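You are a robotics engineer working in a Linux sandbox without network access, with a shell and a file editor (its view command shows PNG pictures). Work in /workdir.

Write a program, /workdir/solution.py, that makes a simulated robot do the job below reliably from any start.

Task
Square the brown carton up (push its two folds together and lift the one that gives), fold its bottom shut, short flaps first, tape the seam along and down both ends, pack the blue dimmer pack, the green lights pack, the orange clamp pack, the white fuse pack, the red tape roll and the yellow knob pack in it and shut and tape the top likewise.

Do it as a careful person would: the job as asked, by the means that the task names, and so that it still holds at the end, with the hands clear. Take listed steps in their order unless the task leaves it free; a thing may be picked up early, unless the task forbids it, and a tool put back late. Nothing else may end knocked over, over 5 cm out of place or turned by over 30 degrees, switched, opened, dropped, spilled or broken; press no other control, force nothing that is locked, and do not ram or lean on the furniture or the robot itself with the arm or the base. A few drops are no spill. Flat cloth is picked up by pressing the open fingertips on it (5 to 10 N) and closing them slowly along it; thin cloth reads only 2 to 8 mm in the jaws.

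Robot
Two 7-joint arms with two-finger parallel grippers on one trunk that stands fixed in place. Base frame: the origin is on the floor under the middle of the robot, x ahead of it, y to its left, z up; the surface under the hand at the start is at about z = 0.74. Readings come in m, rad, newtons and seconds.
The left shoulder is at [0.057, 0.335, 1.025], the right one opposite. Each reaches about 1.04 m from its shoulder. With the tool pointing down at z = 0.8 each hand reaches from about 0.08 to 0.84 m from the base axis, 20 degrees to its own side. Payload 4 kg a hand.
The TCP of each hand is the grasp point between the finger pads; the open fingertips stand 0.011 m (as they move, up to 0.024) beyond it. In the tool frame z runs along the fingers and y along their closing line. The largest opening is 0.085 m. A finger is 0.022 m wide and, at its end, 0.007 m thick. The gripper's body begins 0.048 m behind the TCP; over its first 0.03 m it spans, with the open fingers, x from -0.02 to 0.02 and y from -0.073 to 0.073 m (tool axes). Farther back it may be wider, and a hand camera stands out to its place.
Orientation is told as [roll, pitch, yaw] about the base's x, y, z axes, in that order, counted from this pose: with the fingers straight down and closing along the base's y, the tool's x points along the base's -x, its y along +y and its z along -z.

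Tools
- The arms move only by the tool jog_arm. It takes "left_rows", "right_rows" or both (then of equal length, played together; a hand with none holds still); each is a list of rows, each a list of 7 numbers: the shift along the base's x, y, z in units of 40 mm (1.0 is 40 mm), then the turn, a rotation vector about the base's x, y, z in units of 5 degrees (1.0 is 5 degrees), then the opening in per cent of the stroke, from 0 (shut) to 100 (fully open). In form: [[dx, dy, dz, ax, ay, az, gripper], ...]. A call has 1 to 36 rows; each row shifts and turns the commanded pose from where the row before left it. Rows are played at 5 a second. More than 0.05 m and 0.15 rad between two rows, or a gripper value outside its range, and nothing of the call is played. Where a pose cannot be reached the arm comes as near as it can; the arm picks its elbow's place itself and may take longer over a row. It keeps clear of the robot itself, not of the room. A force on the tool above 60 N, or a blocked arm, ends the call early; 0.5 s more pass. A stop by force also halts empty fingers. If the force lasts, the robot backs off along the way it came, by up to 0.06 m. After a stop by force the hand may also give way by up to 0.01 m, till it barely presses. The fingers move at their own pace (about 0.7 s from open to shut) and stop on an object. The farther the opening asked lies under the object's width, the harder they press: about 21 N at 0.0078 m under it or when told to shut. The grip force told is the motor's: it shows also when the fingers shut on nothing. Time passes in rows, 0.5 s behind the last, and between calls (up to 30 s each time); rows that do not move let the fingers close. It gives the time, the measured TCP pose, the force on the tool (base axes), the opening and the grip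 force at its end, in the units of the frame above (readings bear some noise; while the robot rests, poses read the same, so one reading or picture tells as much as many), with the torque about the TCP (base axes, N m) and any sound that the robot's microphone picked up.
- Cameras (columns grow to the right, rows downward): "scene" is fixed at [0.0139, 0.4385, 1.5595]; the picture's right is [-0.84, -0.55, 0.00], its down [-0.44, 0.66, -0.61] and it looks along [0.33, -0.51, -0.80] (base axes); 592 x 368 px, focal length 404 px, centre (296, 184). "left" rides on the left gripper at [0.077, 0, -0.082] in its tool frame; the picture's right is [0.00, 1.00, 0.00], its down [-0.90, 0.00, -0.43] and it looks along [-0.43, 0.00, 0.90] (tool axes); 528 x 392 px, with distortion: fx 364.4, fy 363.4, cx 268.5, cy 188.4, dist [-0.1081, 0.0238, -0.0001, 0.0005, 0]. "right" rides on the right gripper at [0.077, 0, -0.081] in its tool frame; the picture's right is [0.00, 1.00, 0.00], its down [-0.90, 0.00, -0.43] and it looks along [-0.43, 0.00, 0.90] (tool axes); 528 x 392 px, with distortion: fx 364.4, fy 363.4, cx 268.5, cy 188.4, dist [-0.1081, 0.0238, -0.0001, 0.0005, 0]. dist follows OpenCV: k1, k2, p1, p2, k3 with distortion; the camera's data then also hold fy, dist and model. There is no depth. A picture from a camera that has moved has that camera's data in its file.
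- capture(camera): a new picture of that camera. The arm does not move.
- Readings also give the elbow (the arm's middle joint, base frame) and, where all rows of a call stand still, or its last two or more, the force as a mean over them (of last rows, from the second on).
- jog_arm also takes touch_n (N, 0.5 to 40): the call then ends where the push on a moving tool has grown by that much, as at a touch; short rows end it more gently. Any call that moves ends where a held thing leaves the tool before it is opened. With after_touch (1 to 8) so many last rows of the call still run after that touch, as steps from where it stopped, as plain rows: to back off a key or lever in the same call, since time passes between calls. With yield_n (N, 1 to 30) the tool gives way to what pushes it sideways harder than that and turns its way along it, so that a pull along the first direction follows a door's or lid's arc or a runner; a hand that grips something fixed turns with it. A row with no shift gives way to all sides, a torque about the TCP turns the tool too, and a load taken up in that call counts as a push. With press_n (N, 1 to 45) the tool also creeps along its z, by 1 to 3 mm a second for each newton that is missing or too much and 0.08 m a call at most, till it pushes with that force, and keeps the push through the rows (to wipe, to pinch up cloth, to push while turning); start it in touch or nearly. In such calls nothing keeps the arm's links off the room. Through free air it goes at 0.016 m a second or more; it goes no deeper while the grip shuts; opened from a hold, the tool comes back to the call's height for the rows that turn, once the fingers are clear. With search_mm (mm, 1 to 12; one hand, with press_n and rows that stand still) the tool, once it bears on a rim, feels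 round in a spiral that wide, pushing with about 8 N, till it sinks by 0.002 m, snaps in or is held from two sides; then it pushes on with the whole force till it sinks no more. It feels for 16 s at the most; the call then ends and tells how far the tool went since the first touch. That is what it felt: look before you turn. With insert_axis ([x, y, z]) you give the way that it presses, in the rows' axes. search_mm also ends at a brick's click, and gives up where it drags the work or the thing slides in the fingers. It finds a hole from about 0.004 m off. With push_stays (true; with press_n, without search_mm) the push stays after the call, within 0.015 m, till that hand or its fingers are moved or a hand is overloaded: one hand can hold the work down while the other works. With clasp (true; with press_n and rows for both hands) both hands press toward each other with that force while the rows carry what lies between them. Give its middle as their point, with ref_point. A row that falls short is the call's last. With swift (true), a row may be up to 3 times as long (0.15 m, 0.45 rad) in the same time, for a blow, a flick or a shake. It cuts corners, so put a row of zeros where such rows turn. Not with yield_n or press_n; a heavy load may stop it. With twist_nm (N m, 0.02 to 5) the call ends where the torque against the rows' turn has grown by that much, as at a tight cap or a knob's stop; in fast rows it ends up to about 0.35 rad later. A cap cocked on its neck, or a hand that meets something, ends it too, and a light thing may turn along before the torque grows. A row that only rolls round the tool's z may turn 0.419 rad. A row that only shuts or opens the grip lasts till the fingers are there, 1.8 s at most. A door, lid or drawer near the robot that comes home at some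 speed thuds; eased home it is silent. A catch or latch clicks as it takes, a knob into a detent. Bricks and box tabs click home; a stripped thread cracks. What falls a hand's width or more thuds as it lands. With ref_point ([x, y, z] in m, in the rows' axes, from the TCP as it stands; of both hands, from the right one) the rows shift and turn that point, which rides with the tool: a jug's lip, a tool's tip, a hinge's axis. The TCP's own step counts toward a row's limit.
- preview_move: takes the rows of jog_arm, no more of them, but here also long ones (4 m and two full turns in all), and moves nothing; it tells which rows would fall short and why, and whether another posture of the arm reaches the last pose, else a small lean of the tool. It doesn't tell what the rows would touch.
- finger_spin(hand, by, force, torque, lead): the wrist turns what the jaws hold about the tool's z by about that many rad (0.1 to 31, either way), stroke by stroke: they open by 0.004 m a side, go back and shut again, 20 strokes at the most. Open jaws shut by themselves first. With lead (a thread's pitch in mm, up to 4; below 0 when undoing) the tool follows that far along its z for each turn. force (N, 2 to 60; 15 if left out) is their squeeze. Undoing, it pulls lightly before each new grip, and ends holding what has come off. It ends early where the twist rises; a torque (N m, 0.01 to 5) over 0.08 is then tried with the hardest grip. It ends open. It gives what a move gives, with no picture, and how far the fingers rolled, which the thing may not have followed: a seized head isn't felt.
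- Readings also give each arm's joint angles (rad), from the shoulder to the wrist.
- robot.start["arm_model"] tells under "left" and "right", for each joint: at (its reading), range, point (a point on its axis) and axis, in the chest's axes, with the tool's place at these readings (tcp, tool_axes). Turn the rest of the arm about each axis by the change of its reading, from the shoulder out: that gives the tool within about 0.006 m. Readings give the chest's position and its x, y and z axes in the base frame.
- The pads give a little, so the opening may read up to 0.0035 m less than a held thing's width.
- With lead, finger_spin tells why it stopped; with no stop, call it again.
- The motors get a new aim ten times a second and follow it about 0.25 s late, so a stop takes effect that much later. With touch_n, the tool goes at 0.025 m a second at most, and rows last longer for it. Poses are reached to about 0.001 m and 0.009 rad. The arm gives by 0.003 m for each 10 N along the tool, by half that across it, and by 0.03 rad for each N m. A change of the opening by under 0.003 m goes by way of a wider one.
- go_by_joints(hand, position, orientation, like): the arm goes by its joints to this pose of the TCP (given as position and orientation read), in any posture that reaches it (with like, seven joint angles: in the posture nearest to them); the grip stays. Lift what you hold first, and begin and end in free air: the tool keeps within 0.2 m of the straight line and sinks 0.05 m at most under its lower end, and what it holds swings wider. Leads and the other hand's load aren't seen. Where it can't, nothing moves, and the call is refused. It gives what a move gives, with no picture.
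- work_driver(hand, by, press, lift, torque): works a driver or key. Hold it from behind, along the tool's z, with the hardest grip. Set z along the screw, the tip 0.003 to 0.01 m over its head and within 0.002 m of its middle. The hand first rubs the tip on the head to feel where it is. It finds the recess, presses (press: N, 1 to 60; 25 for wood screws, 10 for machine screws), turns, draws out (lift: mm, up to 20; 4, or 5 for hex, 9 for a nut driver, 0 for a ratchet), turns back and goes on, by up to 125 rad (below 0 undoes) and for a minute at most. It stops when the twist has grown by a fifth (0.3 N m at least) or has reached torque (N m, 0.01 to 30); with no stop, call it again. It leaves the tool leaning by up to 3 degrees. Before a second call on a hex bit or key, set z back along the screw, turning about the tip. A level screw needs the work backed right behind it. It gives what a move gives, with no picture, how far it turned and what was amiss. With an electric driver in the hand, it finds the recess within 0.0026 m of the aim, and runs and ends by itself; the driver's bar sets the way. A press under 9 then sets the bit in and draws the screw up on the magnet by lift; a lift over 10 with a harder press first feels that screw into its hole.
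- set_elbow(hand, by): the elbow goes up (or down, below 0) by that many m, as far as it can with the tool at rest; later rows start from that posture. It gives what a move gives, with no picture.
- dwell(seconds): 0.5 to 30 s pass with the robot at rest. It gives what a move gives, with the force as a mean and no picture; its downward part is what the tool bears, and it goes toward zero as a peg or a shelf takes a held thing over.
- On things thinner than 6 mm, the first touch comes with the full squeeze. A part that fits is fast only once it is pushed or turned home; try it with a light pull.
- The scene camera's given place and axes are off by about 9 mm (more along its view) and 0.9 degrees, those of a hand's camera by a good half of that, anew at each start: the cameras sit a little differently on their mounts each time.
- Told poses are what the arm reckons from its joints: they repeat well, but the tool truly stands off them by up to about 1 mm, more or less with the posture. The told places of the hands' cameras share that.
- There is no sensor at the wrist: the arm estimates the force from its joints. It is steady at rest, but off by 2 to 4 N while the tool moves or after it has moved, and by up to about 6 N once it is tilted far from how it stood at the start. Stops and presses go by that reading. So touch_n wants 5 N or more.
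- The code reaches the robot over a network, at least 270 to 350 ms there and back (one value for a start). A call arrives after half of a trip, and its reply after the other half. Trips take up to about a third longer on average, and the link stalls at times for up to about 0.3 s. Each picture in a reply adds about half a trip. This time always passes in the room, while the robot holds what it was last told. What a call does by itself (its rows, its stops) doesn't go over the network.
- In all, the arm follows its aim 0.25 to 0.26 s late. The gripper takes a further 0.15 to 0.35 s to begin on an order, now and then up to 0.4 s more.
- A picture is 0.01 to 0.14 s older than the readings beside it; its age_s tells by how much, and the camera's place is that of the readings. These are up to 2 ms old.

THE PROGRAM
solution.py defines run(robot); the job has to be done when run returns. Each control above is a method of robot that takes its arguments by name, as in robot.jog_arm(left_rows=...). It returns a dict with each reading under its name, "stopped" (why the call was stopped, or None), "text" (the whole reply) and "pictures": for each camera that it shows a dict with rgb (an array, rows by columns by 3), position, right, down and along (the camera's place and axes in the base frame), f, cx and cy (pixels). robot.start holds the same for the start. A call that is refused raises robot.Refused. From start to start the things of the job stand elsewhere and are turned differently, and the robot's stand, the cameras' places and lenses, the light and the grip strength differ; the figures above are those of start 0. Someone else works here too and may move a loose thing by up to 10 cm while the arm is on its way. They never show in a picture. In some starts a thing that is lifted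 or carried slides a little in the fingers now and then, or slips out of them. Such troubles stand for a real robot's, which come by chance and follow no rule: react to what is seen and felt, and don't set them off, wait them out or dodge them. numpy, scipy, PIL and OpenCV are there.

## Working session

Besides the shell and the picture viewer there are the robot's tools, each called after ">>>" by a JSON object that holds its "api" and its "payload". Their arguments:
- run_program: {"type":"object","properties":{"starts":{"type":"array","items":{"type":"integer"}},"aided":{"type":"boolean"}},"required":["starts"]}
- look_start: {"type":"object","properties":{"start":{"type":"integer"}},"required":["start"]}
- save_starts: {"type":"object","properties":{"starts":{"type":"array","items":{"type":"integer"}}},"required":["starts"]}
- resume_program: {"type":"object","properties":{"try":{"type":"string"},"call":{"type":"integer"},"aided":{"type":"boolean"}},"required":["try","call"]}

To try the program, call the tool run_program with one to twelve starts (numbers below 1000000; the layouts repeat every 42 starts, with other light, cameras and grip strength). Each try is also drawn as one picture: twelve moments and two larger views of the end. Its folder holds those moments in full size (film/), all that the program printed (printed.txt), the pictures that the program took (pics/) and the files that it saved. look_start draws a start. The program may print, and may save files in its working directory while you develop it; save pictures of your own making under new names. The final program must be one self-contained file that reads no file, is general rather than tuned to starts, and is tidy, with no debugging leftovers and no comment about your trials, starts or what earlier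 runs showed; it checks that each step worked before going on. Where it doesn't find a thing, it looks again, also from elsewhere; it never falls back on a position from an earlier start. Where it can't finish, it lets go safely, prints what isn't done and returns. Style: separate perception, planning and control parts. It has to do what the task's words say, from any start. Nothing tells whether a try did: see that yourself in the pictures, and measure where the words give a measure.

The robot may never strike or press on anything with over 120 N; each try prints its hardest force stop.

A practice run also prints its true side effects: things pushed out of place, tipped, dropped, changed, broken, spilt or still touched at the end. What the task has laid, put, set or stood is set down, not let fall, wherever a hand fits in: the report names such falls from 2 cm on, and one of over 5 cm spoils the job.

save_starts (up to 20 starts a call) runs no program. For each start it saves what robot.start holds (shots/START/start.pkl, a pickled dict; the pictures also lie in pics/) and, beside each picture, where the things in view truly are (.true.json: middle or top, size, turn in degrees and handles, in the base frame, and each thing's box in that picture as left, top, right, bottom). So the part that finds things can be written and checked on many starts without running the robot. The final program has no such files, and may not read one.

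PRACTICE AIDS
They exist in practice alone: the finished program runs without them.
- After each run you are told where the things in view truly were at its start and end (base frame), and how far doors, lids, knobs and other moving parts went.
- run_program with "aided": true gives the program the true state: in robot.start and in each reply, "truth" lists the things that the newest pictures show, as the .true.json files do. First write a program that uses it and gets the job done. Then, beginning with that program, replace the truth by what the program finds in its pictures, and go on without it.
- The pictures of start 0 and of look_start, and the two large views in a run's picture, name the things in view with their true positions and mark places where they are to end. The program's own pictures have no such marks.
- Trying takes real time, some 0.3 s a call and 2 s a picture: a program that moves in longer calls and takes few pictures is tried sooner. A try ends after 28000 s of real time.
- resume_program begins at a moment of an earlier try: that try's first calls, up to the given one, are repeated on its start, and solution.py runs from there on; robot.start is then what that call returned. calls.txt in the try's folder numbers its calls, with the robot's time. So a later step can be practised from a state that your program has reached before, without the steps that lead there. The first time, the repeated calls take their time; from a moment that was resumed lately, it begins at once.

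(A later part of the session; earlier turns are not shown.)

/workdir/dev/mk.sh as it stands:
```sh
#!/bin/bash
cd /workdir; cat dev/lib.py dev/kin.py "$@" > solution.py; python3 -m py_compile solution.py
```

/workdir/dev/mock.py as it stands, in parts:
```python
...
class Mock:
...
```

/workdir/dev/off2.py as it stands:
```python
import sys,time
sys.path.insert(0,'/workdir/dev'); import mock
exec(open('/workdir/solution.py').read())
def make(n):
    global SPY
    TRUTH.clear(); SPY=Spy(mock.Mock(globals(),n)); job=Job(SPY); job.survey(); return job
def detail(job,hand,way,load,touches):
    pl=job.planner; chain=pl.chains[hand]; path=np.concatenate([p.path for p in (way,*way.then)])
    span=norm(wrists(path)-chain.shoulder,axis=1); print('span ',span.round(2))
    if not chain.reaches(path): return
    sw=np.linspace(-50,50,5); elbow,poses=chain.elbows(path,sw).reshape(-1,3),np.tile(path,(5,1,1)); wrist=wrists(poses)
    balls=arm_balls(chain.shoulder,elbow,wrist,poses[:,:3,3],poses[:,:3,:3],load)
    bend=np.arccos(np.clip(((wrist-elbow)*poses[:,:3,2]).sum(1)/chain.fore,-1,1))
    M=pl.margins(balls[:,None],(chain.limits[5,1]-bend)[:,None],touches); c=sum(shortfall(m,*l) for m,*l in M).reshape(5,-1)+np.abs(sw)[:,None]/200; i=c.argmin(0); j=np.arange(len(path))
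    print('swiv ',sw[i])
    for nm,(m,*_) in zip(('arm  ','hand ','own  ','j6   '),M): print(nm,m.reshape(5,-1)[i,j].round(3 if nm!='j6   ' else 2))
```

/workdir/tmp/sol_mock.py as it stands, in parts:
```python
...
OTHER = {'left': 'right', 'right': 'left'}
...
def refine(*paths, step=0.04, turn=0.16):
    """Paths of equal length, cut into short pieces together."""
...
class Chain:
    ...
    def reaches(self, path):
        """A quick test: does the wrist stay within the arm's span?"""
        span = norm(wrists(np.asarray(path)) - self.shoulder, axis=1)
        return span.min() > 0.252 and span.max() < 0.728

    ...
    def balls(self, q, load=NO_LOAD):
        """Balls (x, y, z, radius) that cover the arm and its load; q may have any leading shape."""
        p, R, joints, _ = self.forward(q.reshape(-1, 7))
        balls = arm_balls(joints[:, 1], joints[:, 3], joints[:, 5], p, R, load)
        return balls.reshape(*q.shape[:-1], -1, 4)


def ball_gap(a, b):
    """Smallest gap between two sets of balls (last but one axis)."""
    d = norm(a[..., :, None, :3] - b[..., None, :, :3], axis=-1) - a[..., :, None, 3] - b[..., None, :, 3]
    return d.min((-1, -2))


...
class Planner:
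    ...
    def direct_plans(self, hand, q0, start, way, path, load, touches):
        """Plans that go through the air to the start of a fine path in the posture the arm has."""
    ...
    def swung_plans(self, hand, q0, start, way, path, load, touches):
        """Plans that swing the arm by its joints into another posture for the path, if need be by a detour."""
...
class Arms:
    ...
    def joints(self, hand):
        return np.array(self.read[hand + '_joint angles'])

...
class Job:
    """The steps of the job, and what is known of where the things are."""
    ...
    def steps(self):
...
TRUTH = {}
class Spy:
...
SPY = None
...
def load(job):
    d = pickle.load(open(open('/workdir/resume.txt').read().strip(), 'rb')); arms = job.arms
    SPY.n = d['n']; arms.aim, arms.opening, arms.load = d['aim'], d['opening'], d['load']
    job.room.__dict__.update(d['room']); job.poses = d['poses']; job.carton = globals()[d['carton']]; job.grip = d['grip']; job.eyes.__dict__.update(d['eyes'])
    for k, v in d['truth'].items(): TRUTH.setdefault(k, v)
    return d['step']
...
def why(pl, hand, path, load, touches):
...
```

```bash
cd /workdir; for n in 10 14 4 5 11 39 31; do echo == $n; grep "spot st\|spot turn" tmp/dry/$n.txt | cut -c1-120; tail -5 tmp/dry/$n.txt | cut -c1-150 | head -4; done; grep -h MOCK tmp/dry/*.txt | awk '{if ($4>0.04 || $6<0.04) print}' | sort | uniq -c | sort -k5 | tail -20
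```

```text
== 10
[28 70s]   spot station 5.4s [ 0.38 -0.17] 55 0.3 [1.4 0.  0.2 0.  0.  0.  0. ]
[28 70s]   spot stand_up 3.4s [ 0.4  -0.17] 85 0.0 [0.4 0.4]
[117 288s]   spot turn_over 3.2s [ 0.36 -0.17] -5 0.0 [0.3 0.4]
[134 332s]   spot station 4.4s [ 0.34 -0.17] 65 0.2 [0.2 0.  0.  0.  0.  0.1 0. ]
[192 437s]   plan main pack 0.5s cost 100.0 []
[202 458s] STEP 12 fold its top shut call 202
[210 483s]   plan main fold 0.3s cost 100.0 []
[212 487s]   plan main fold 0.2s cost 100.0 []
== 14
[25 64s]   spot station 5.5s [ 0.38 -0.17] 55 0.2 [1.4 0.  0.2 0.  0.  0.  0. ]
[25 64s]   spot stand_up 3.0s [ 0.4  -0.17] 85 0.0 [0.5 0. ]
[113 281s]   spot turn_over 3.2s [ 0.38  -0.145] -5 0.0 [0.2 0.4]
[131 329s]   spot station 5.3s [ 0.34 -0.17] 65 0.2 [0.2 0.  0.  0.  0.  0.1 0. ]
[189 434s] STEP 11 pack the yellow knob pack call 189
[199 455s] STEP 12 fold its top shut call 199
[207 480s]   plan main fold 0.3s cost 100.0 []
[209 485s]   plan main fold 0.2s cost 100.0 []
== 4
[26 69s]   spot station 5.8s [ 0.45  -0.095] 30 0.7 [0.1 0.2 0.  0.  0.  0.  0. ]
[26 69s]   spot stand_up 3.1s [ 0.43 -0.12] 85 0.0 [0.6 0. ]
[115 280s]   spot turn_over 2.5s [ 0.43  -0.095] -5 0.0 [0.1 0.4]
[131 322s]   spot station 9.5s [ 0.41  -0.145] 55 0.0 [0.4 0.  0.  0.  0.  0.  0. ]
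[209 470s] STEP 12 fold its top shut call 209
[237 551s] STEP 13 tape its top call 237
[252 576s]   plan main tape 0.7s cost 100.0 []
[253 582s]   plan main tape 0.7s cost 100.0 []
== 5
[23 54s]   spot station 6.2s [ 0.4   -0.195] 50 0.1 [1.4 0.  0.2 0.  0.  0.  0. ]
[23 54s]   spot stand_up 3.7s [ 0.4  -0.17] 85 0.0 [0.6 0. ]
[117 284s]   spot turn_over 6.9s [ 0.38  -0.145] -5 0.0 [0.1 0.4]
[134 329s]   spot station 5.9s [ 0.36 -0.17] 65 0.2 [0.2 0.  0.  0.  0.  0.  0. ]
  MOCK left miss 0.023 margin 0.56
[233 544s] STEP 13 tape its top call 233
[248 569s]   plan main tape 1.8s cost 100.0 []
[249 576s]   plan main tape 1.8s cost 100.0 []
== 11
[20 50s]   spot station 5.7s [ 0.38 -0.22] 50 0.4 [1.1 0.  0.8 0.  0.  0.  0. ]
[20 50s]   spot stand_up 2.3s [ 0.4  -0.22] 85 0.0 [0.4 0. ]
[109 267s]   spot turn_over 3.9s [ 0.36  -0.245] -5 0.0 [0.4 0.4]
[129 320s]   spot station 5.4s [ 0.38 -0.22] 55 0.3 [0.2 0.  0.2 0.  0.  0.  0. ]
  MOCK left miss 0.044 margin 0.28
[224 529s] STEP 13 tape its top call 224
[236 548s]   plan main tape 0.7s cost 100.0 []
[237 554s]   plan main tape 0.7s cost 100.0 []
== 39
[27 64s]   spot station 5.9s [ 0.38 -0.17] 55 1.0 [1.4 0.  0.2 0.  0.  0.  0. ]
[27 64s]   spot stand_up 2.6s [ 0.38  -0.245] 85 0.0 [0.6 0.1]
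[106 260s]   spot turn_over 2.5s [ 0.36 -0.22] -5 0.0 [0.5 0.4]
[123 306s]   spot station 4.1s [ 0.4  -0.22] 50 0.6 [1.8 0.  0.2 0.  0.  0.  0. ]
[131 323s]   plan main pack 0.4s cost 100.0 []
[131 323s]   plan main pack 0.4s cost 100.0 []
[135 337s]   plan main pack 0.4s cost 100.0 []
[135 337s]   plan main pack 0.4s cost 100.0 []
== 31
[29 72s]   spot station 3.5s [ 0.4   -0.045] 40 1.0 [0.8 0.  0.  0.  0.  0.  0. ]
[29 72s]   spot stand_up 2.1s [ 0.32 -0.12] 85 0.0 [0.6 0. ]
[86 206s] elbow [0.0192] [0.0192]
[88 217s] elbow [0.5618] [0.]
  MOCK left miss 0.020 margin 0.30
[108 263s] STEP 5 turn it over call 108
      1   MOCK left miss 0.041 margin 0.26
      1   MOCK left miss 0.041 margin 0.39
      1   MOCK left miss 0.042 margin 0.24
      1   MOCK left miss 0.042 margin 0.32
      1   MOCK left miss 0.044 margin 0.28
      1   MOCK left miss 0.044 margin 0.46
      1   MOCK left miss 0.045 margin 0.27
      1   MOCK left miss 0.049 margin 0.26
      2   MOCK left miss 0.050 margin 0.26
      1   MOCK left miss 0.056 margin 0.29
      1   MOCK left miss 0.133 margin 0.35
      1   MOCK left miss 0.145 margin 0.50
```

```bash
cd /workdir; cat >> dev/off2.py <<'E'
def until_fail(n):
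    """run the mock till a Trouble; returns job and the failing approach's arguments"""
    global SPY
    TRUTH.clear(); SPY=Spy(mock.Mock(globals(),n)); job=Job(SPY); last={}
    real=job.arms.approach
    def spy(moves,touches=(),opening=None):
        r=real(moves,touches,opening)
        if r is None: last.update(moves=moves,touches=touches)
        return r
    job.arms.approach=spy
    import io,contextlib
    with contextlib.redirect_stdout(io.StringIO()):
        try:
            for name,step in job.steps(): step()
        except Trouble as e: err=e
        else: err=None
    print(n,name,err)
    return job,last
def explain(job,last):
    pl=job.planner; arms=job.arms
    for move in last['moves'] if isinstance(last['moves'],list) else [last['moves']]:
        for h in move:
            for w in move[h][:6]:
                print('  ',why(pl,h,w.path,arms.load[h],last['touches']))
                if pl.chains[h].reaches(w.path):
                    a=(h,arms.joints(h),arms.aim[h],w,refine(w.path)[0],arms.load[h],last['touches'])
                    P=sorted(pl.direct_plans(*a)+pl.swung_plans(*a),key=lambda p:p.cost)[:3]; now=pl.chains[OTHER[h]].balls(arms.joints(OTHER[h]),arms.load[OTHER[h]])
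                    print('      ',[('%.1f'%p.cost,'lead %.3f'%ball_gap(p.lead_balls,now).min(),'work %.3f'%ball_gap(p.work_balls,now).min()) for p in P])
E
cat > tmp/t3.py <<'E'
exec(open('/workdir/dev/off2.py').read())
for n in map(int,sys.argv[1:]): explain(*until_fail(n))
E
export OMP_NUM_THREADS=1; (python3 tmp/t3.py 14 39 > tmp/o1.txt &  python3 tmp/t3.py 4 11 > tmp/o2.txt; wait); cut -c1-190 tmp/o1.txt tmp/o2.txt
```

```text
14 fold its top shut the arms find no way to do it
   left span 0.56-0.59 cost 0.0 arm 0.113 hand 0.091@(3, 9) own 0.241 margin 0.42@(1, 0) jump 0.07 miss 0.002 n 49/4
       [('1.9', 'lead 0.005', 'work 0.005'), ('1.9', 'lead 0.005', 'work 0.005'), ('1.9', 'lead 0.005', 'work 0.005')]
   left span 0.53-0.56 cost 0.0 arm 0.117 hand 0.091@(3, 9) own 0.258 margin 0.44@(0, 0) jump 0.07 miss 0.003 n 45/4
       [('2.2', 'lead -0.008', 'work -0.008'), ('2.2', 'lead -0.008', 'work -0.008'), ('2.2', 'lead -0.008', 'work -0.008')]
39 pack the blue dimmer pack the arms find no way to do it
   left span 0.48-0.69 cost 0.0 arm 0.074 hand 0.032@(27, 8) own 0.186 margin 0.34@(21, 5) jump 0.21 miss 0.003 n 20/33
       [('102.4', 'lead 0.112', 'work 0.048'), ('102.5', 'lead 0.112', 'work 0.048'), ('102.5', 'lead 0.112', 'work 0.048')]
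   left span 0.55-0.69 cost 0.0 arm 0.074 hand 0.032@(19, 8) own 0.210 margin 0.28@(11, 5) jump 0.23 miss 0.006 n 50/25
       [('102.3', 'lead 0.195', 'work 0.069'), ('102.3', 'lead 0.195', 'work 0.064'), ('102.3', 'lead 0.195', 'work 0.070')]
   right span 0.38-0.46 cost 0.0 arm 0.074 hand 0.032@(27, 9) own 0.205 margin 0.45@(27, 3) jump 0.13 miss 0.006 n 24/33
       [('102.4', 'lead 0.356', 'work 0.356'), ('102.4', 'lead 0.356', 'work 0.356'), ('102.4', 'lead 0.356', 'work 0.356')]
   right span 0.38-0.54 cost 0.0 arm 0.074 hand 0.032@(19, 8) own 0.202 margin 0.41@(8, 5) jump 0.17 miss 0.005 n 35/25
       [('102.8', 'lead 0.397', 'work 0.397'), ('102.8', 'lead 0.371', 'work 0.357'), ('103.2', 'lead 0.337', 'work 0.322')]
4 tape its top the arms find no way to do it
   left span 0.60-0.62 cost 0.0 arm 0.111 hand 0.097@(3, 8) own 0.228 margin 0.46@(0, 5) jump 0.07 miss 0.003 n 48/12
       [('1.5', 'lead -0.004', 'work -0.004'), ('1.5', 'lead -0.004', 'work -0.004'), ('1.5', 'lead -0.004', 'work -0.004')]
   left span 0.61-0.63 cost 0.0 arm 0.111 hand 0.096@(3, 8) own 0.220 margin 0.39@(0, 5) jump 0.06 miss 0.003 n 36/12
       [('1.8', 'lead -0.034', 'work -0.034'), ('1.9', 'lead -0.034', 'work -0.034'), ('2.0', 'lead -0.034', 'work -0.034')]
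   left span 0.57-0.59 cost 0.0 arm 0.114 hand 0.097@(3, 8) own 0.246 margin 0.39@(0, 0) jump 0.07 miss 0.003 n 49/12
       [('1.7', 'lead 0.029', 'work 0.029'), ('1.8', 'lead 0.029', 'work 0.029'), ('1.8', 'lead 0.029', 'work 0.029')]
   left span 0.55-0.57 cost 0.0 arm 0.116 hand 0.096@(3, 8) own 0.249 margin 0.51@(0, 0) jump 0.06 miss 0.003 n 34/12
       [('2.0', 'lead 0.022', 'work 0.022'), ('2.1', 'lead 0.022', 'work 0.022'), ('2.1', 'lead 0.022', 'work 0.022')]
   right span 0.62-0.70 cost 0.0 arm 0.106 hand 0.019@(7, 10) own 0.217 margin 0.34@(4, 5) jump 0.20 miss 0.009 n 28/16
       [('104.7', 'lead 0.397', 'work 0.406'), ('104.8', 'lead 0.101', 'work 0.406'), ('105.9', 'lead 0.397', 'work 0.406')]
11 tape its top the arms find no way to do it
   left span 0.71-0.73 cost 0.2 arm 0.105 hand 0.097@(2, 9) own 0.201 margin 0.22@(0, 5) jump 0.15 miss 0.004 n 49/12
   left span 0.74-0.76 no posture
   left span 0.68-0.70 cost 0.0 arm 0.110 hand 0.097@(2, 9) own 0.232 margin 0.48@(0, 5) jump 0.09 miss 0.003 n 53/12
       [('1.8', 'lead 0.127', 'work 0.120'), ('1.9', 'lead 0.127', 'work 0.126'), ('1.9', 'lead 0.127', 'work 0.126')]
   left span 0.69-0.70 cost 0.0 arm 0.108 hand 0.096@(3, 8) own 0.223 margin 0.27@(2, 2) jump 0.08 miss 0.003 n 40/12
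       [('2.2', 'lead 0.082', 'work 0.072'), ('2.2', 'lead 0.082', 'work 0.072'), ('2.2', 'lead 0.082', 'work 0.072')]
   right span 0.58-0.63 cost 0.0 arm 0.106 hand 0.019@(7, 10) own 0.208 margin 0.28@(11, 5) jump 0.10 miss 0.005 n 39/16
       [('1.8', 'lead 0.331', 'work 0.331'), ('1.8', 'lead 0.331', 'work 0.331'), ('1.8', 'lead 0.331', 'work 0.331')]
```

```bash
cd /workdir && ls && wc -l src/* dev/* && cat mk.sh dry.sh dryall.sh && cat src/a_geometry.py
```

```text
__pycache__
ck
dev
dry.sh
dryall.sh
mk.sh
old
pics
runs
shots
show.sh
solution.py
src
start0
tmp
   193 src/a_geometry.py
   350 src/b_planning.py
   247 src/c_moves.py
   142 src/d_control.py
   400 src/f_steps.py
    91 src/z_debug.py
     3 dev/base.py
    24 dev/cam.py
    19 dev/e1.py
    40 dev/e2.py
    49 dev/e3.py
    43 dev/e4.py
    21 dev/e5.py
    12 dev/gun.py
   106 dev/kin.py
    16 dev/layouts.py
    97 dev/lib.py
    13 dev/log.py
     2 dev/mk.sh
    42 dev/mock.py
     9 dev/off.py
    44 dev/off2.py
     2 dev/show.sh
    64 dev/stub.py
    43 dev/x0.py
    13 dev/x1.py
    24 dev/x10.py
    43 dev/x11.py
    43 dev/x12.py
    45 dev/x13.py
    30 dev/x14.py
    31 dev/x15.py
    21 dev/x2.py
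    19 dev/x3.py
    29 dev/x4.py
    42 dev/x5.py
    22 dev/x6.py
    11 dev/x7.py
    38 dev/x8.py
    35 dev/x9.py
  2518 total
#!/bin/bash
# ./mk.sh [stub] : builds the development solution
cd /workdir; if [ "$1" = stub ]; then P=dev/stub.py; else P=src/e_perception.py; fi
cat src/[a-d]_*.py $P src/f_steps.py src/z_debug.py > solution.py; python3 -m py_compile solution.py
#!/bin/bash
cd /workdir/tmp/w; OMP_NUM_THREADS=1 OPENBLAS_NUM_THREADS=1 python3 -u ../../dev/mock.py "$@" | cut -c1-${W:-200} | grep -v "\] lag\|\] push\|\] 0$\|\] \[\]"
#!/bin/bash
cd /workdir; cp solution.py tmp/sol_mock.py; mkdir -p tmp/dry; L=${@:-$(seq 0 41)}
for n in $L; do echo $n; done | SOL=/workdir/tmp/sol_mock.py nice xargs -P 2 -I{} sh -c './dry.sh {} > tmp/dry/{}.txt 2>&1'
"""Square up a flat carton, shut and tape its bottom, pack six goods, shut and tape its top.

Parts: geometry, planning (kinematics, room, posture choice), control (the two arms),
perception (what the cameras show) and the steps of the job.
Lengths are in metres, angles in degrees; poses are 4 x 4 matrices in the base frame.
"""
import itertools
import re
from collections import namedtuple

import cv2
import numpy as np
from scipy import ndimage, optimize
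from scipy.spatial.transform import Rotation

# ---------------------------------------------------------------- geometry

HANDS = ('left', 'right')
SIDE = {'left': 1, 'right': -1}
OTHER = {'left': 'right', 'right': 'left'}
DOWN = np.diag([-1.0, 1.0, -1.0])   # tool axes with the fingers straight down
EX, EY, EZ = np.eye(3)
TABLE_Z = 0.74
STROKE = 0.085                      # largest opening of a gripper
FINGER = 0.011                      # half the width of a finger

inverse = np.linalg.inv
norm = np.linalg.norm


class Trouble(Exception):
    """A step did not work and cannot be made good."""


def vec(*values):
    return np.array(values, float)


def unit(v):
    return v / norm(v)


def sin(a):
    return np.sin(np.radians(a))


def cos(a):
    return np.cos(np.radians(a))


def atan2(y, x):
    return np.degrees(np.arctan2(y, x))


def wrap(a, period=360):
    return (a + period / 2) % period - period / 2


def about(axis, a):
    return Rotation.from_rotvec(np.radians(a) * axis).as_matrix()


def rx(a):
    return about(EX, a)


def ry(a):
    return about(EY, a)


def rz(a):
    return about(EZ, a)


def frame(p=(0, 0, 0), R=np.eye(3)):
    M = np.eye(4)
    M[:3, :3], M[:3, 3] = R, p
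    return M


def place(M):
    return M[:3, 3]


def yaw_of(M):
    return atan2(M[1, 0], M[0, 0])


def apply(M, points):
    return np.asarray(points, float) @ M[:3, :3].T + M[:3, 3]


def shifted(M, step):
    return frame(step) @ M


def raised(M, by):
    return shifted(M, (0, 0, by))


def with_point(point, R, offset):
    """The pose with axes R whose own point `offset` lies at `point`."""
    return frame(np.asarray(point, float) - R @ np.asarray(offset, float), R)


def axes_from(z, x):
    """Axes with the given z, and x as near to the given one as can be."""
    z = unit(np.asarray(z, float))
    x = unit(x - z * (x @ z))
    return np.column_stack([x, np.cross(z, x), z])


def turn_between(A, B):
    """Rotation vector (rad) from pose A to pose B."""
    return Rotation.from_matrix(B[:3, :3] @ A[:3, :3].T).as_rotvec()


def blend(A, B, share):
    R = Rotation.from_rotvec(turn_between(A, B) * share).as_matrix() @ A[:3, :3]
    return frame(place(A) + (place(B) - place(A)) * share, R)


def pieces(A, B, step, turn):
    """How many pieces of at most `step` m and `turn` rad lead from A to B."""
    return max(1, int(np.ceil(max(norm(place(B) - place(A)) / step, norm(turn_between(A, B)) / turn) - 1e-6)))


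def refine(*paths, step=0.04, turn=0.16):
    """Paths of equal length, cut into short pieces together."""
    fine = [[path[0]] for path in paths]
    for i in range(1, len(paths[0])):
        n = max(pieces(path[i - 1], path[i], step, turn) for path in paths)
        for path, out in zip(paths, fine):
            out += [blend(path[i - 1], path[i], (j + 1) / n) for j in range(n)]
    return fine


def tip_depth(opening):
    """How far the fingertips stand beyond the TCP at this opening."""
    return float(np.interp(opening, (0, 0.02, 0.045, 0.065, STROKE), (0.024, 0.0235, 0.021, 0.017, 0.011)))



# ---------------------------------------------------------------- the things

LENGTH, WIDTH, HEIGHT = 0.2, 0.14, 0.101    # the carton, between its creases
CARD = 0.0035
FLAP = 0.07
RIM = HEIGHT / 2                            # these four count from the carton's middle
TOP = RIM + CARD / 2
END = LENGTH / 2 + CARD
FLOOR = 0.0055 - RIM
ROLLER = 0.012                              # radius of the tape gun's roller
GUN_HALF = 0.029                            # half the gun's thickness
BOARD = 0.011                               # thickness of the board under the goods


class Thing:
    """A thing, or one state of it, and the block that it fills in its own frame."""

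    def __init__(self, name, low, high):
        self.name, self.low, self.high = name, vec(*low), vec(*high)
        self.middle, self.size = (self.low + self.high) / 2, self.high - self.low
        self.corners = np.array(list(itertools.product(*zip(low, high))))


class Carton(Thing):
    """The squared carton, whose flaps stand out so far below and above."""

    def __init__(self, below, above):
        super().__init__('carton', (-END, -WIDTH / 2 - CARD, -RIM - below), (END, WIDTH / 2 + CARD, RIM + above))


class Good(Thing):
    """A good, and its place in the carton: how far along the seam, and how high over the floor."""

    def __init__(self, name, size, along, base):
        super().__init__(name, -vec(*size) / 2, vec(*size) / 2)
        self.along, self.base = along, base


FLAT = Thing('carton', (-RIM - FLAP, -LENGTH / 2 - WIDTH, 0), (RIM + FLAP, LENGTH / 2, 0.013))
LYING, TUBE = Carton(FLAP, FLAP), Carton(FLAP, FLAP)
BOTTOM_FOLDED, BOTTOM_TAPED = Carton(FLAP, 0.045), Carton(FLAP, CARD)
OPEN, TOP_FOLDED, TOP_TAPED = Carton(0.002, FLAP), Carton(0.002, 0.045), Carton(0.002, CARD)
GUN = Thing('tape gun', (-0.295, -0.012, -GUN_HALF), (0.012, 0.113, GUN_HALF))
GOODS_BOARD = Thing('goods board', (-0.145, -0.1, 0), (0.145, 0.1, BOARD))
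GOODS = (Good('blue dimmer pack', (0.072, 0.05, 0.04), -0.044, 0),
         Good('green lights pack', (0.076, 0.052, 0.04), 0.046, 0),
         Good('orange clamp pack', (0.06, 0.042, 0.03), -0.06, 0.04),
         Good('white fuse pack', (0.054, 0.036, 0.022), 0.003, 0.04),
         Good('red tape roll', (0.054, 0.054, 0.019), 0.003, 0.062),
         Good('yellow knob pack', (0.046, 0.046, 0.028), 0.061, 0.04))
```

```bash
cd /workdir && cat src/b_planning.py
```

```text
# ---------------------------------------------------------------- planning

# Balls that cover the hand (x, y, z in the tool frame, radius): wrist, cameras, links, fingertips.
HAND_BALLS = np.array([
    (0, 0, -0.25, 0.046), (0, 0, -0.18, 0.046), (0, 0, -0.11, 0.046), (-0.035, 0, -0.09, 0.025),
    (0.05, 0.02, -0.17, 0.03), (0.05, -0.02, -0.17, 0.03), (0.075, 0, -0.09, 0.027),
    (0, 0.042, -0.055, 0.026), (0, -0.042, -0.055, 0.026), (0, 0.03, 0, 0.016), (0, -0.03, 0, 0.016)])
UPPER_ARM = ((0.1, 0.06), (0.25, 0.06), (0.42, 0.056), (0.6, 0.052), (0.8, 0.056), (1.0, 0.062))   # share, radius
FOREARM = ((0.25, 0.052), (0.5, 0.048), (0.75, 0.048), (1.0, 0.052))
ARM = slice(0, len(UPPER_ARM) + len(FOREARM) + 1)       # links and wrist among an arm's balls
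HAND = slice(ARM.stop, None)
TIPS = slice(ARM.stop + len(HAND_BALLS) - 3, ARM.stop + len(HAND_BALLS) - 1)
NO_LOAD = np.zeros((0, 4))
BARRED = 100.0                                          # cost of a plan that can't be carried out

GOOD = 1.0                                              # cost below which no better plan is sought
DETOUR = vec(1, 1, 0.5, 1, 0.5, 1, 0.5)                 # how far each joint may stray on a detour
LOST = 0.04                                             # miss (m, rad) at which an arm has lost its path

# How a hand gets to a way's start: through the poses `lead`, then by its joints through `postures`.
Plan = namedtuple('Plan', 'cost way lead postures lead_balls work_balls')


class Way:
    """One way to do a move with one hand: named stages of poses, from free air on.

    `then` holds the ways that follow it, each after the elbow has been set anew; `goal` is where it leaves its thing.
    """

    def __init__(self, cost=0.0, then=(), goal=None, **stages):
        self.cost, self.then, self.goal = cost, then, goal
        self.stages = {name: np.reshape(poses, (-1, 4, 4)) for name, poses in stages.items()}
        self.path = np.concatenate(list(self.stages.values()))

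    def __getitem__(self, stage):
        return self.stages[stage]

    def at(self, pose):
        """This way, laid out in a thing's own frame, for that thing at `pose`."""
        return Way(self.cost, [way.at(pose) for way in self.then], **{n: pose @ s for n, s in self.stages.items()})


def placed(ways, pose):
    return {hand: [way.at(pose) for way in ways[hand]] for hand in ways}


def shortfall(value, wanted, least, scale):
    """Cost of a margin that is smaller than wanted."""
    return np.maximum(0, wanted - value) / scale + BARRED * (value < least)


def wrists(path):
    return path[:, :3, 3] - 0.3095 * path[:, :3, 2]


def arm_balls(shoulder, elbow, wrist, p, R, load):
    """Balls (x, y, z, radius) that cover an arm, its hand at the places p with the axes R, and its load."""
    links = [a + (b - a) * share for a, b, link in ((shoulder, elbow, UPPER_ARM), (elbow, wrist, FOREARM))
             for share, _ in link]
    hand = np.vstack([HAND_BALLS, load])
    centres = np.concatenate([np.stack(links, 1), p[:, None] + hand[:, :3] @ R.transpose(0, 2, 1)], 1)
    radii = np.concatenate([[r for _, r in UPPER_ARM + FOREARM], hand[:, 3]])
    return np.concatenate([centres, np.broadcast_to(radii[:, None], (len(p), len(radii), 1))], 2)


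class Chain:
    """Kinematics of one arm, for many joint vectors at once."""

    def __init__(self, model, chest):
        self.home = np.array(model['at'])
        self.limits = np.array(model['range'])
        self.points = np.array(model['point']) + chest
        self.axes = np.array([unit(np.array(a)) for a in model['axis']])
        u, _, vt = np.linalg.svd(np.array(model['tool_axes']).T)
        self.tool = frame(np.array(model['tcp']) + chest, u @ vt)
        self.skew = np.array([np.cross(np.eye(3), a) for a in self.axes])
        self.shoulder = self.points[1]
        self.upper, self.fore = norm(self.points[3] - self.points[1]), norm(self.points[5] - self.points[3])

    def forward(self, q):
        """Tool places, tool axes, joint places and joint axes."""
        d = (q - self.home)[..., None, None]
        turns = np.eye(3) + np.sin(d) * self.skew + (1 - np.cos(d)) * (self.skew @ self.skew)
        R, t = np.broadcast_to(np.eye(3), (len(q), 3, 3)), np.zeros((len(q), 3))
        joints, axes = np.empty((2, len(q), 7, 3))
        for i in range(7):
            joints[:, i], axes[:, i] = R @ self.points[i] + t, R @ self.axes[i]
            R = R @ turns[:, i]
            t = joints[:, i] - R @ self.points[i]
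        return R @ place(self.tool) + t, R @ self.tool[:3, :3], joints, axes

    def step(self, q, goal, damping=1e-5):
        """One least-squares step toward the goal, and the miss before it."""
        p, R, joints, axes = self.forward(q)
        J = np.concatenate([np.cross(axes, p[:, None] - joints), axes], 2)
        miss = np.hstack([place(goal) - p, Rotation.from_matrix(goal[:3, :3] @ R.transpose(0, 2, 1)).as_rotvec()])
        dq = (J @ np.linalg.solve(J.transpose(0, 2, 1) @ J + damping * np.eye(6), miss[..., None]))[..., 0]
        return q + dq / np.maximum(1, 2 * np.abs(dq).max(1, keepdims=True)), np.abs(miss).max(1)

    def margin(self, q):
        return np.minimum(q - self.limits[:, 0], self.limits[:, 1] - q).min(-1)

    def reaches(self, path):
        """A quick test: does the wrist stay within the arm's span?"""
        span = norm(wrists(np.asarray(path)) - self.shoulder, axis=1)
        return span.min() > 0.252 and span.max() < 0.728

    def elbows(self, path, swivels):
        """Where the elbow is along the path, turned from its highest place by each of the swivels."""
        line = wrists(path) - self.shoulder
        span = norm(line, axis=1, keepdims=True)
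        line = line / span
        up = EZ - line * line[:, 2:]
        up /= norm(up, axis=1, keepdims=True)
        foot = (self.upper ** 2 - self.fore ** 2 + span ** 2) / (2 * span)
        out = cos(swivels)[:, None, None] * up + sin(swivels)[:, None, None] * np.cross(line, up)
        return self.shoulder + line * foot + out * np.sqrt(self.upper ** 2 - foot ** 2)

    def elbow_choices(self, q, pose):
        """For each posture, those that come of raising or lowering the elbow with the tool at rest; and by how much."""
        way = np.repeat((1, -1), len(q))[:, None]
        postures = [np.vstack([q, q])]
        for _ in range(12):
            p, _, joints, axes = self.forward(postures[-1])
            free = np.linalg.svd(np.concatenate([np.cross(axes, p[:, None] - joints), axes], 2))[0][:, :, -1]
            rise = (np.cross(axes[:, :3], joints[:, 3:4] - joints[:, :3])[..., 2] * free[:, :3]).sum(1, keepdims=True)
            moved = self.step(postures[-1] + 0.16 * way * np.sign(rise) * free, pose)[0]
            postures.append(np.where((self.margin(moved)[:, None] > 0.08) & (np.abs(rise) > 0.012), moved, postures[-1]))
        postures = np.concatenate(np.split(np.stack(postures, 1)[:, ::2], 2), 1)
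        heights = self.forward(postures.reshape(-1, 7))[2][:, 3, 2].reshape(len(q), -1)
        return postures, heights - heights[:, :1]

    def postures(self, goal, tries=120):
        q = np.random.default_rng(0).uniform(*self.limits.T, (tries, 7))
        for i in range(20):
            q, miss = self.step(q, goal, 1e-3 if i < 15 else 1e-5)
        q = wrap(q, 2 * np.pi)
        return q[(miss < 1e-3) & (self.margin(q) > 0.06)]

    def track(self, q, path):
        """Joint angles along the path from each start q, as the arm's own control finds them."""
        course, worst = [], np.zeros(len(q))
        for goal in path:
            q, _ = self.step(q, goal)
            q, miss = self.step(q, goal)
            course.append(q)
            worst = np.maximum(worst, miss)
        return np.stack(course, 1), worst

    def balls(self, q, load=NO_LOAD):
        """Balls (x, y, z, radius) that cover the arm and its load; q may have any leading shape."""
        p, R, joints, _ = self.forward(q.reshape(-1, 7))
        balls = arm_balls(joints[:, 1], joints[:, 3], joints[:, 5], p, R, load)
        return balls.reshape(*q.shape[:-1], -1, 4)


def ball_gap(a, b):
    """Smallest gap between two sets of balls (last but one axis)."""
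    d = norm(a[..., :, None, :3] - b[..., None, :, :3], axis=-1) - a[..., :, None, 3] - b[..., None, :, 3]
    return d.min((-1, -2))


class Room:
    """What the arms must keep clear of: the robot's stand, the table, the wall and named blocks."""

    def __init__(self):
        self.front_x, self.wall_y = 0.2, -0.68
        self.blocks = {}

    def put(self, name, pose, size):
        self.blocks[name] = inverse(pose), np.asarray(size) / 2

    def drop(self, name):
        self.blocks.pop(name, None)

    def gap(self, balls, but=()):
        p = balls[..., :3]
        x, y, z = np.moveaxis(p, -1, 0)
        gaps = [y - self.wall_y, np.hypot(x + 0.05, y) - 0.04,
                np.hypot(np.hypot(x - 0.06, np.abs(y) - 0.33), np.maximum(z - 0.96, 0)) - 0.05]
        if 'table' not in but:
            gaps.append(z - TABLE_Z)
        for name, (into, half) in self.blocks.items():
            if name not in but:
                out = np.abs(apply(into, p)) - half
                gaps.append(norm(np.maximum(out, 0), axis=-1) + np.minimum(out.max(-1), 0))
        return np.minimum.reduce(gaps) - balls[..., 3]


class Planner:
    """Chooses among ways to do a move, and finds the postures and approaches for it."""

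    def __init__(self, start, room):
        self.room = room
        self.chains = {h: Chain(start['arm_model'][h], np.array(start['chest position'])) for h in HANDS}

    def margins(self, balls, joint_margin, touches):
        """What has to stay large along a course: (margin, wanted, least, scale of its cost)."""
        hand = (0.035, 0.008, 0.02) if touches is None else (0.015, -0.004, 0.015)
        return [(self.room.gap(balls[:, :, 2:ARM.stop]).min(2), 0.06, 0.015, 0.03),
                (self.room.gap(balls[:, :, HAND], touches or ()).min(2), *hand),
                (ball_gap(balls[:, :, :len(UPPER_ARM)], balls[:, :, HAND]), 0.05, 0.015, 0.02),
                (joint_margin, 0.25, 0.05, 0.12)]

    def rate(self, hand, course, load, touches=None):
        """Cost of each joint course, and its balls.

        `touches` names what the hand works on. Without it the course leads through the air,
        and it is enough that no margin gets smaller than it is at the start.
        """
        chain = self.chains[hand]
        balls = chain.balls(course, load)
        margins = self.margins(balls, chain.margin(course), touches)
        if touches is None:
            margins = [(m, np.minimum(wanted, m[:, 0]), np.minimum(least, m[:, 0] - 0.15 * scale), scale)
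                       for m, wanted, least, scale in margins]
        cost = sum(shortfall(m.min(1), *limits) for m, *limits in margins)
        if course.shape[1] > 1:
            cost += shortfall(-np.abs(np.diff(course, axis=1)).max((1, 2)), -0.3, -0.9, 0.15)
        return cost, balls

    def rate_work(self, hand, q, way, path, load, touches):
        """Cost of doing a way, whose fine path is given, from each posture q; and the balls along that path."""
        chain = self.chains[hand]
        course, miss = chain.track(q, path)
        cost, balls = self.rate(hand, course, load, touches)
        cost += way.cost + BARRED * (miss > LOST)
        if way.then:
            cost[np.argsort(cost)[10:]] = BARRED
            hopeful = cost < BARRED
            q = course[hopeful, -1]
            for sequel in way.then if hopeful.any() else ():
                more, _, q = self.rate_sequel(hand, q, sequel, load, touches)
                cost[hopeful] += more
        return cost, balls

    def rate_sequel(self, hand, q, way, load, touches):
        """For each posture: the cost of a way after the best change of the elbow's height, that change, the last posture."""
        chain = self.chains[hand]
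        postures, rises = chain.elbow_choices(q, way.path[0])
        course, miss = chain.track(postures.reshape(-1, 7), refine(way.path)[0])
        cost = (self.rate(hand, course, load, touches)[0] + BARRED * (miss > LOST)).reshape(rises.shape) + np.abs(rises)
        best = np.arange(len(q)), cost.argmin(1)
        return cost[best], rises[best], course[:, -1].reshape(postures.shape)[best]

    def ease(self, hand, way, load, touches):
        """A quick guess at a way's cost, for an arm that has the best of a few elbow places at each pose."""
        chain, path = self.chains[hand], np.concatenate([part.path for part in (way, *way.then)])
        if not chain.reaches(path):
            return BARRED
        swivels = np.arange(-40, 61, 20) * -SIDE[hand]
        elbow, poses = chain.elbows(path, swivels).reshape(-1, 3), np.tile(path, (len(swivels), 1, 1))
        wrist = wrists(poses)
        balls = arm_balls(chain.shoulder, elbow, wrist, poses[:, :3, 3], poses[:, :3, :3], load)
        bend = np.arccos(np.clip(((wrist - elbow) * poses[:, :3, 2]).sum(1) / chain.fore, -1, 1))
        spare = np.minimum(chain.limits[5, 1] - bend, 8 * (0.735 - norm(wrist - chain.shoulder, axis=1)))
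        cost = sum(shortfall(m, *limits) for m, *limits in self.margins(balls[:, None], spare[:, None], touches))
        return way.cost + (cost.reshape(len(swivels), -1) + np.abs(swivels)[:, None] / 400).min(0).max()

    def ease_of(self, ways, touches, load=NO_LOAD):
        """The same for a move: each hand takes its easiest way."""
        return sum(min(self.ease(hand, way, load, touches) for way in ways[hand]) for hand in ways)

    def leads(self, hand, start, goal):
        """Ways through the air from one pose to another: straight, over, or back toward the arm's own side."""
        twist = np.degrees(turn_between(start, goal)[2])
        home = vec(0.42, 0.22 * SIDE[hand], 1.1)
        for extra in (0, -360 * np.sign(twist)) if abs(twist) > 80 else (0,):
            for lift, pull in ((0, 0), (0.09, 0), (0.05, 0.45)):
                vias = [blend(start, goal, share) for share in (0.25, 0.5, 0.75)]
                yield [frame(place(M) + EZ * lift + (home - place(M)) * pull, rz(extra * (i + 1) / 4) @ M[:3, :3])
                       for i, M in enumerate(vias)] + [goal] if extra or lift else [goal]

    def direct_plans(self, hand, q0, start, way, path, load, touches):
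        """Plans that go through the air to the start of a fine path in the posture the arm has."""
        chain, found = self.chains[hand], []
        for lead in self.leads(hand, start, path[0]):
            fine, = refine([start] + lead)
            if chain.reaches(fine[1:]):
                course, miss = chain.track(q0[None], fine)
                lead_cost, lead_balls = self.rate(hand, course, load)
                if miss[0] > LOST or lead_cost[0] > BARRED:
                    continue
                work_cost, work_balls = self.rate_work(hand, course[:, -1], way, path, load, touches)
                cost = lead_cost[0] + work_cost[0] + 0.012 * len(fine)
                found.append(Plan(cost, way, lead, [], lead_balls[0], work_balls[0]))
                if cost < GOOD:
                    break
        return found

    def swung_plans(self, hand, q0, start, way, path, load, touches):
        """Plans that swing the arm by its joints into another posture for the path, if need be by a detour."""
        chain, found = self.chains[hand], []
        postures = chain.postures(path[0])
        if not len(postures):
            return found
        work_cost, work_balls = self.rate_work(hand, postures, way, path, load, touches)
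        work_cost += 0.3 + 0.25 * np.abs(postures - q0).max(1)
        keep = np.array([i for i in np.argsort(work_cost)[:12] if work_cost[i] < BARRED], int)
        for lift, sink, detours in ((0, 0, 0), (0.1, 0, 0), (0.1, 0.1, 0), (0.05, 0.04, 8)) if len(keep) else ():
            up, down = refine([start, raised(start, lift)])[0], refine([path[0], raised(path[0], sink)])[0]
            (before, miss_up), (after, miss_down) = chain.track(q0[None], up), chain.track(postures[keep], down)
            i, after, miss_down = (np.repeat(a, max(detours, 1), 0) for a in (keep, after, miss_down))
            first, last = np.repeat(before[:, -1:], len(i), 0), after[:, -1:]
            via = (first + last) / 2 + np.random.default_rng(0).normal(0, 0.45 * bool(detours), first.shape) * DETOUR
            swings = [a + (b - a) * np.linspace(0, 1, 12)[:, None] for a, b in ((first, via), (via, last))]
            course = np.concatenate([np.repeat(before, len(i), 0), *swings, after[:, ::-1]], 1)
            cost, balls = self.rate(hand, course, load)
            cost += work_cost[i] + BARRED * (np.maximum(miss_up, miss_down) > LOST) + lift + sink + 0.5 * bool(detours)
            found += [Plan(cost[j], way, up[-1:] if lift else [], [via[j, 0], last[j, 0]] if detours else [last[j, 0]],
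                           balls[j], work_balls[i[j]]) for j in np.argsort(cost)[:6]]
            if cost.min() < work_cost.min() + 0.4:
                break
        return found

    def choose(self, arms, ways, touches):
        """The best of the ways for one hand or both: (cost, [(hand, plan), ...] in the order to approach)."""
        ways = {h: [way for way in ways[h] if self.chains[h].reaches(way.path)] for h in ways}
        if not all(ways.values()):
            return BARRED, None
        fine = iter(refine(*(way.path for h in ways for way in ways[h])))
        ways = {h: [(way, next(fine)) for way in ways[h]] for h in ways}
        now = {h: self.chains[h].balls(arms.joints(h), arms.load[h]) for h in HANDS}
        plans, best = {h: [] for h in ways}, (BARRED, None)

        def apart(a, b):
            return shortfall(np.min(ball_gap(a, b)), 0.045, 0.008, 0.025)

        for search in (self.direct_plans, self.swung_plans):
            for h in ways:
                for way, path in ways[h]:
                    found = search(h, arms.joints(h), arms.aim[h], way, path, arms.load[h], touches)
                    plans[h] += [plan for plan in sorted(found, key=lambda plan: plan.cost)[:6] if plan.cost < BARRED]
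                plans[h] = sorted(plans[h], key=lambda plan: plan.cost)[:16]
            for chosen in itertools.product(*plans.values()):
                cost = sum(plan.cost for plan in chosen)
                for order in itertools.permutations(zip(ways, chosen)) if cost < best[0] else ():
                    (first, a), (_, b) = order[0], order[-1]
                    clash = apart(a.lead_balls, now[OTHER[first]])
                    if len(order) == 2:
                        clash += apart(b.lead_balls, a.work_balls[0]) + apart(a.work_balls, b.work_balls)
                    else:
                        clash += apart(a.work_balls, now[OTHER[first]])
                    if cost + clash < best[0]:
                        best = (cost + clash, order)
            if best[0] < GOOD * len(ways):
                break
        return best
```

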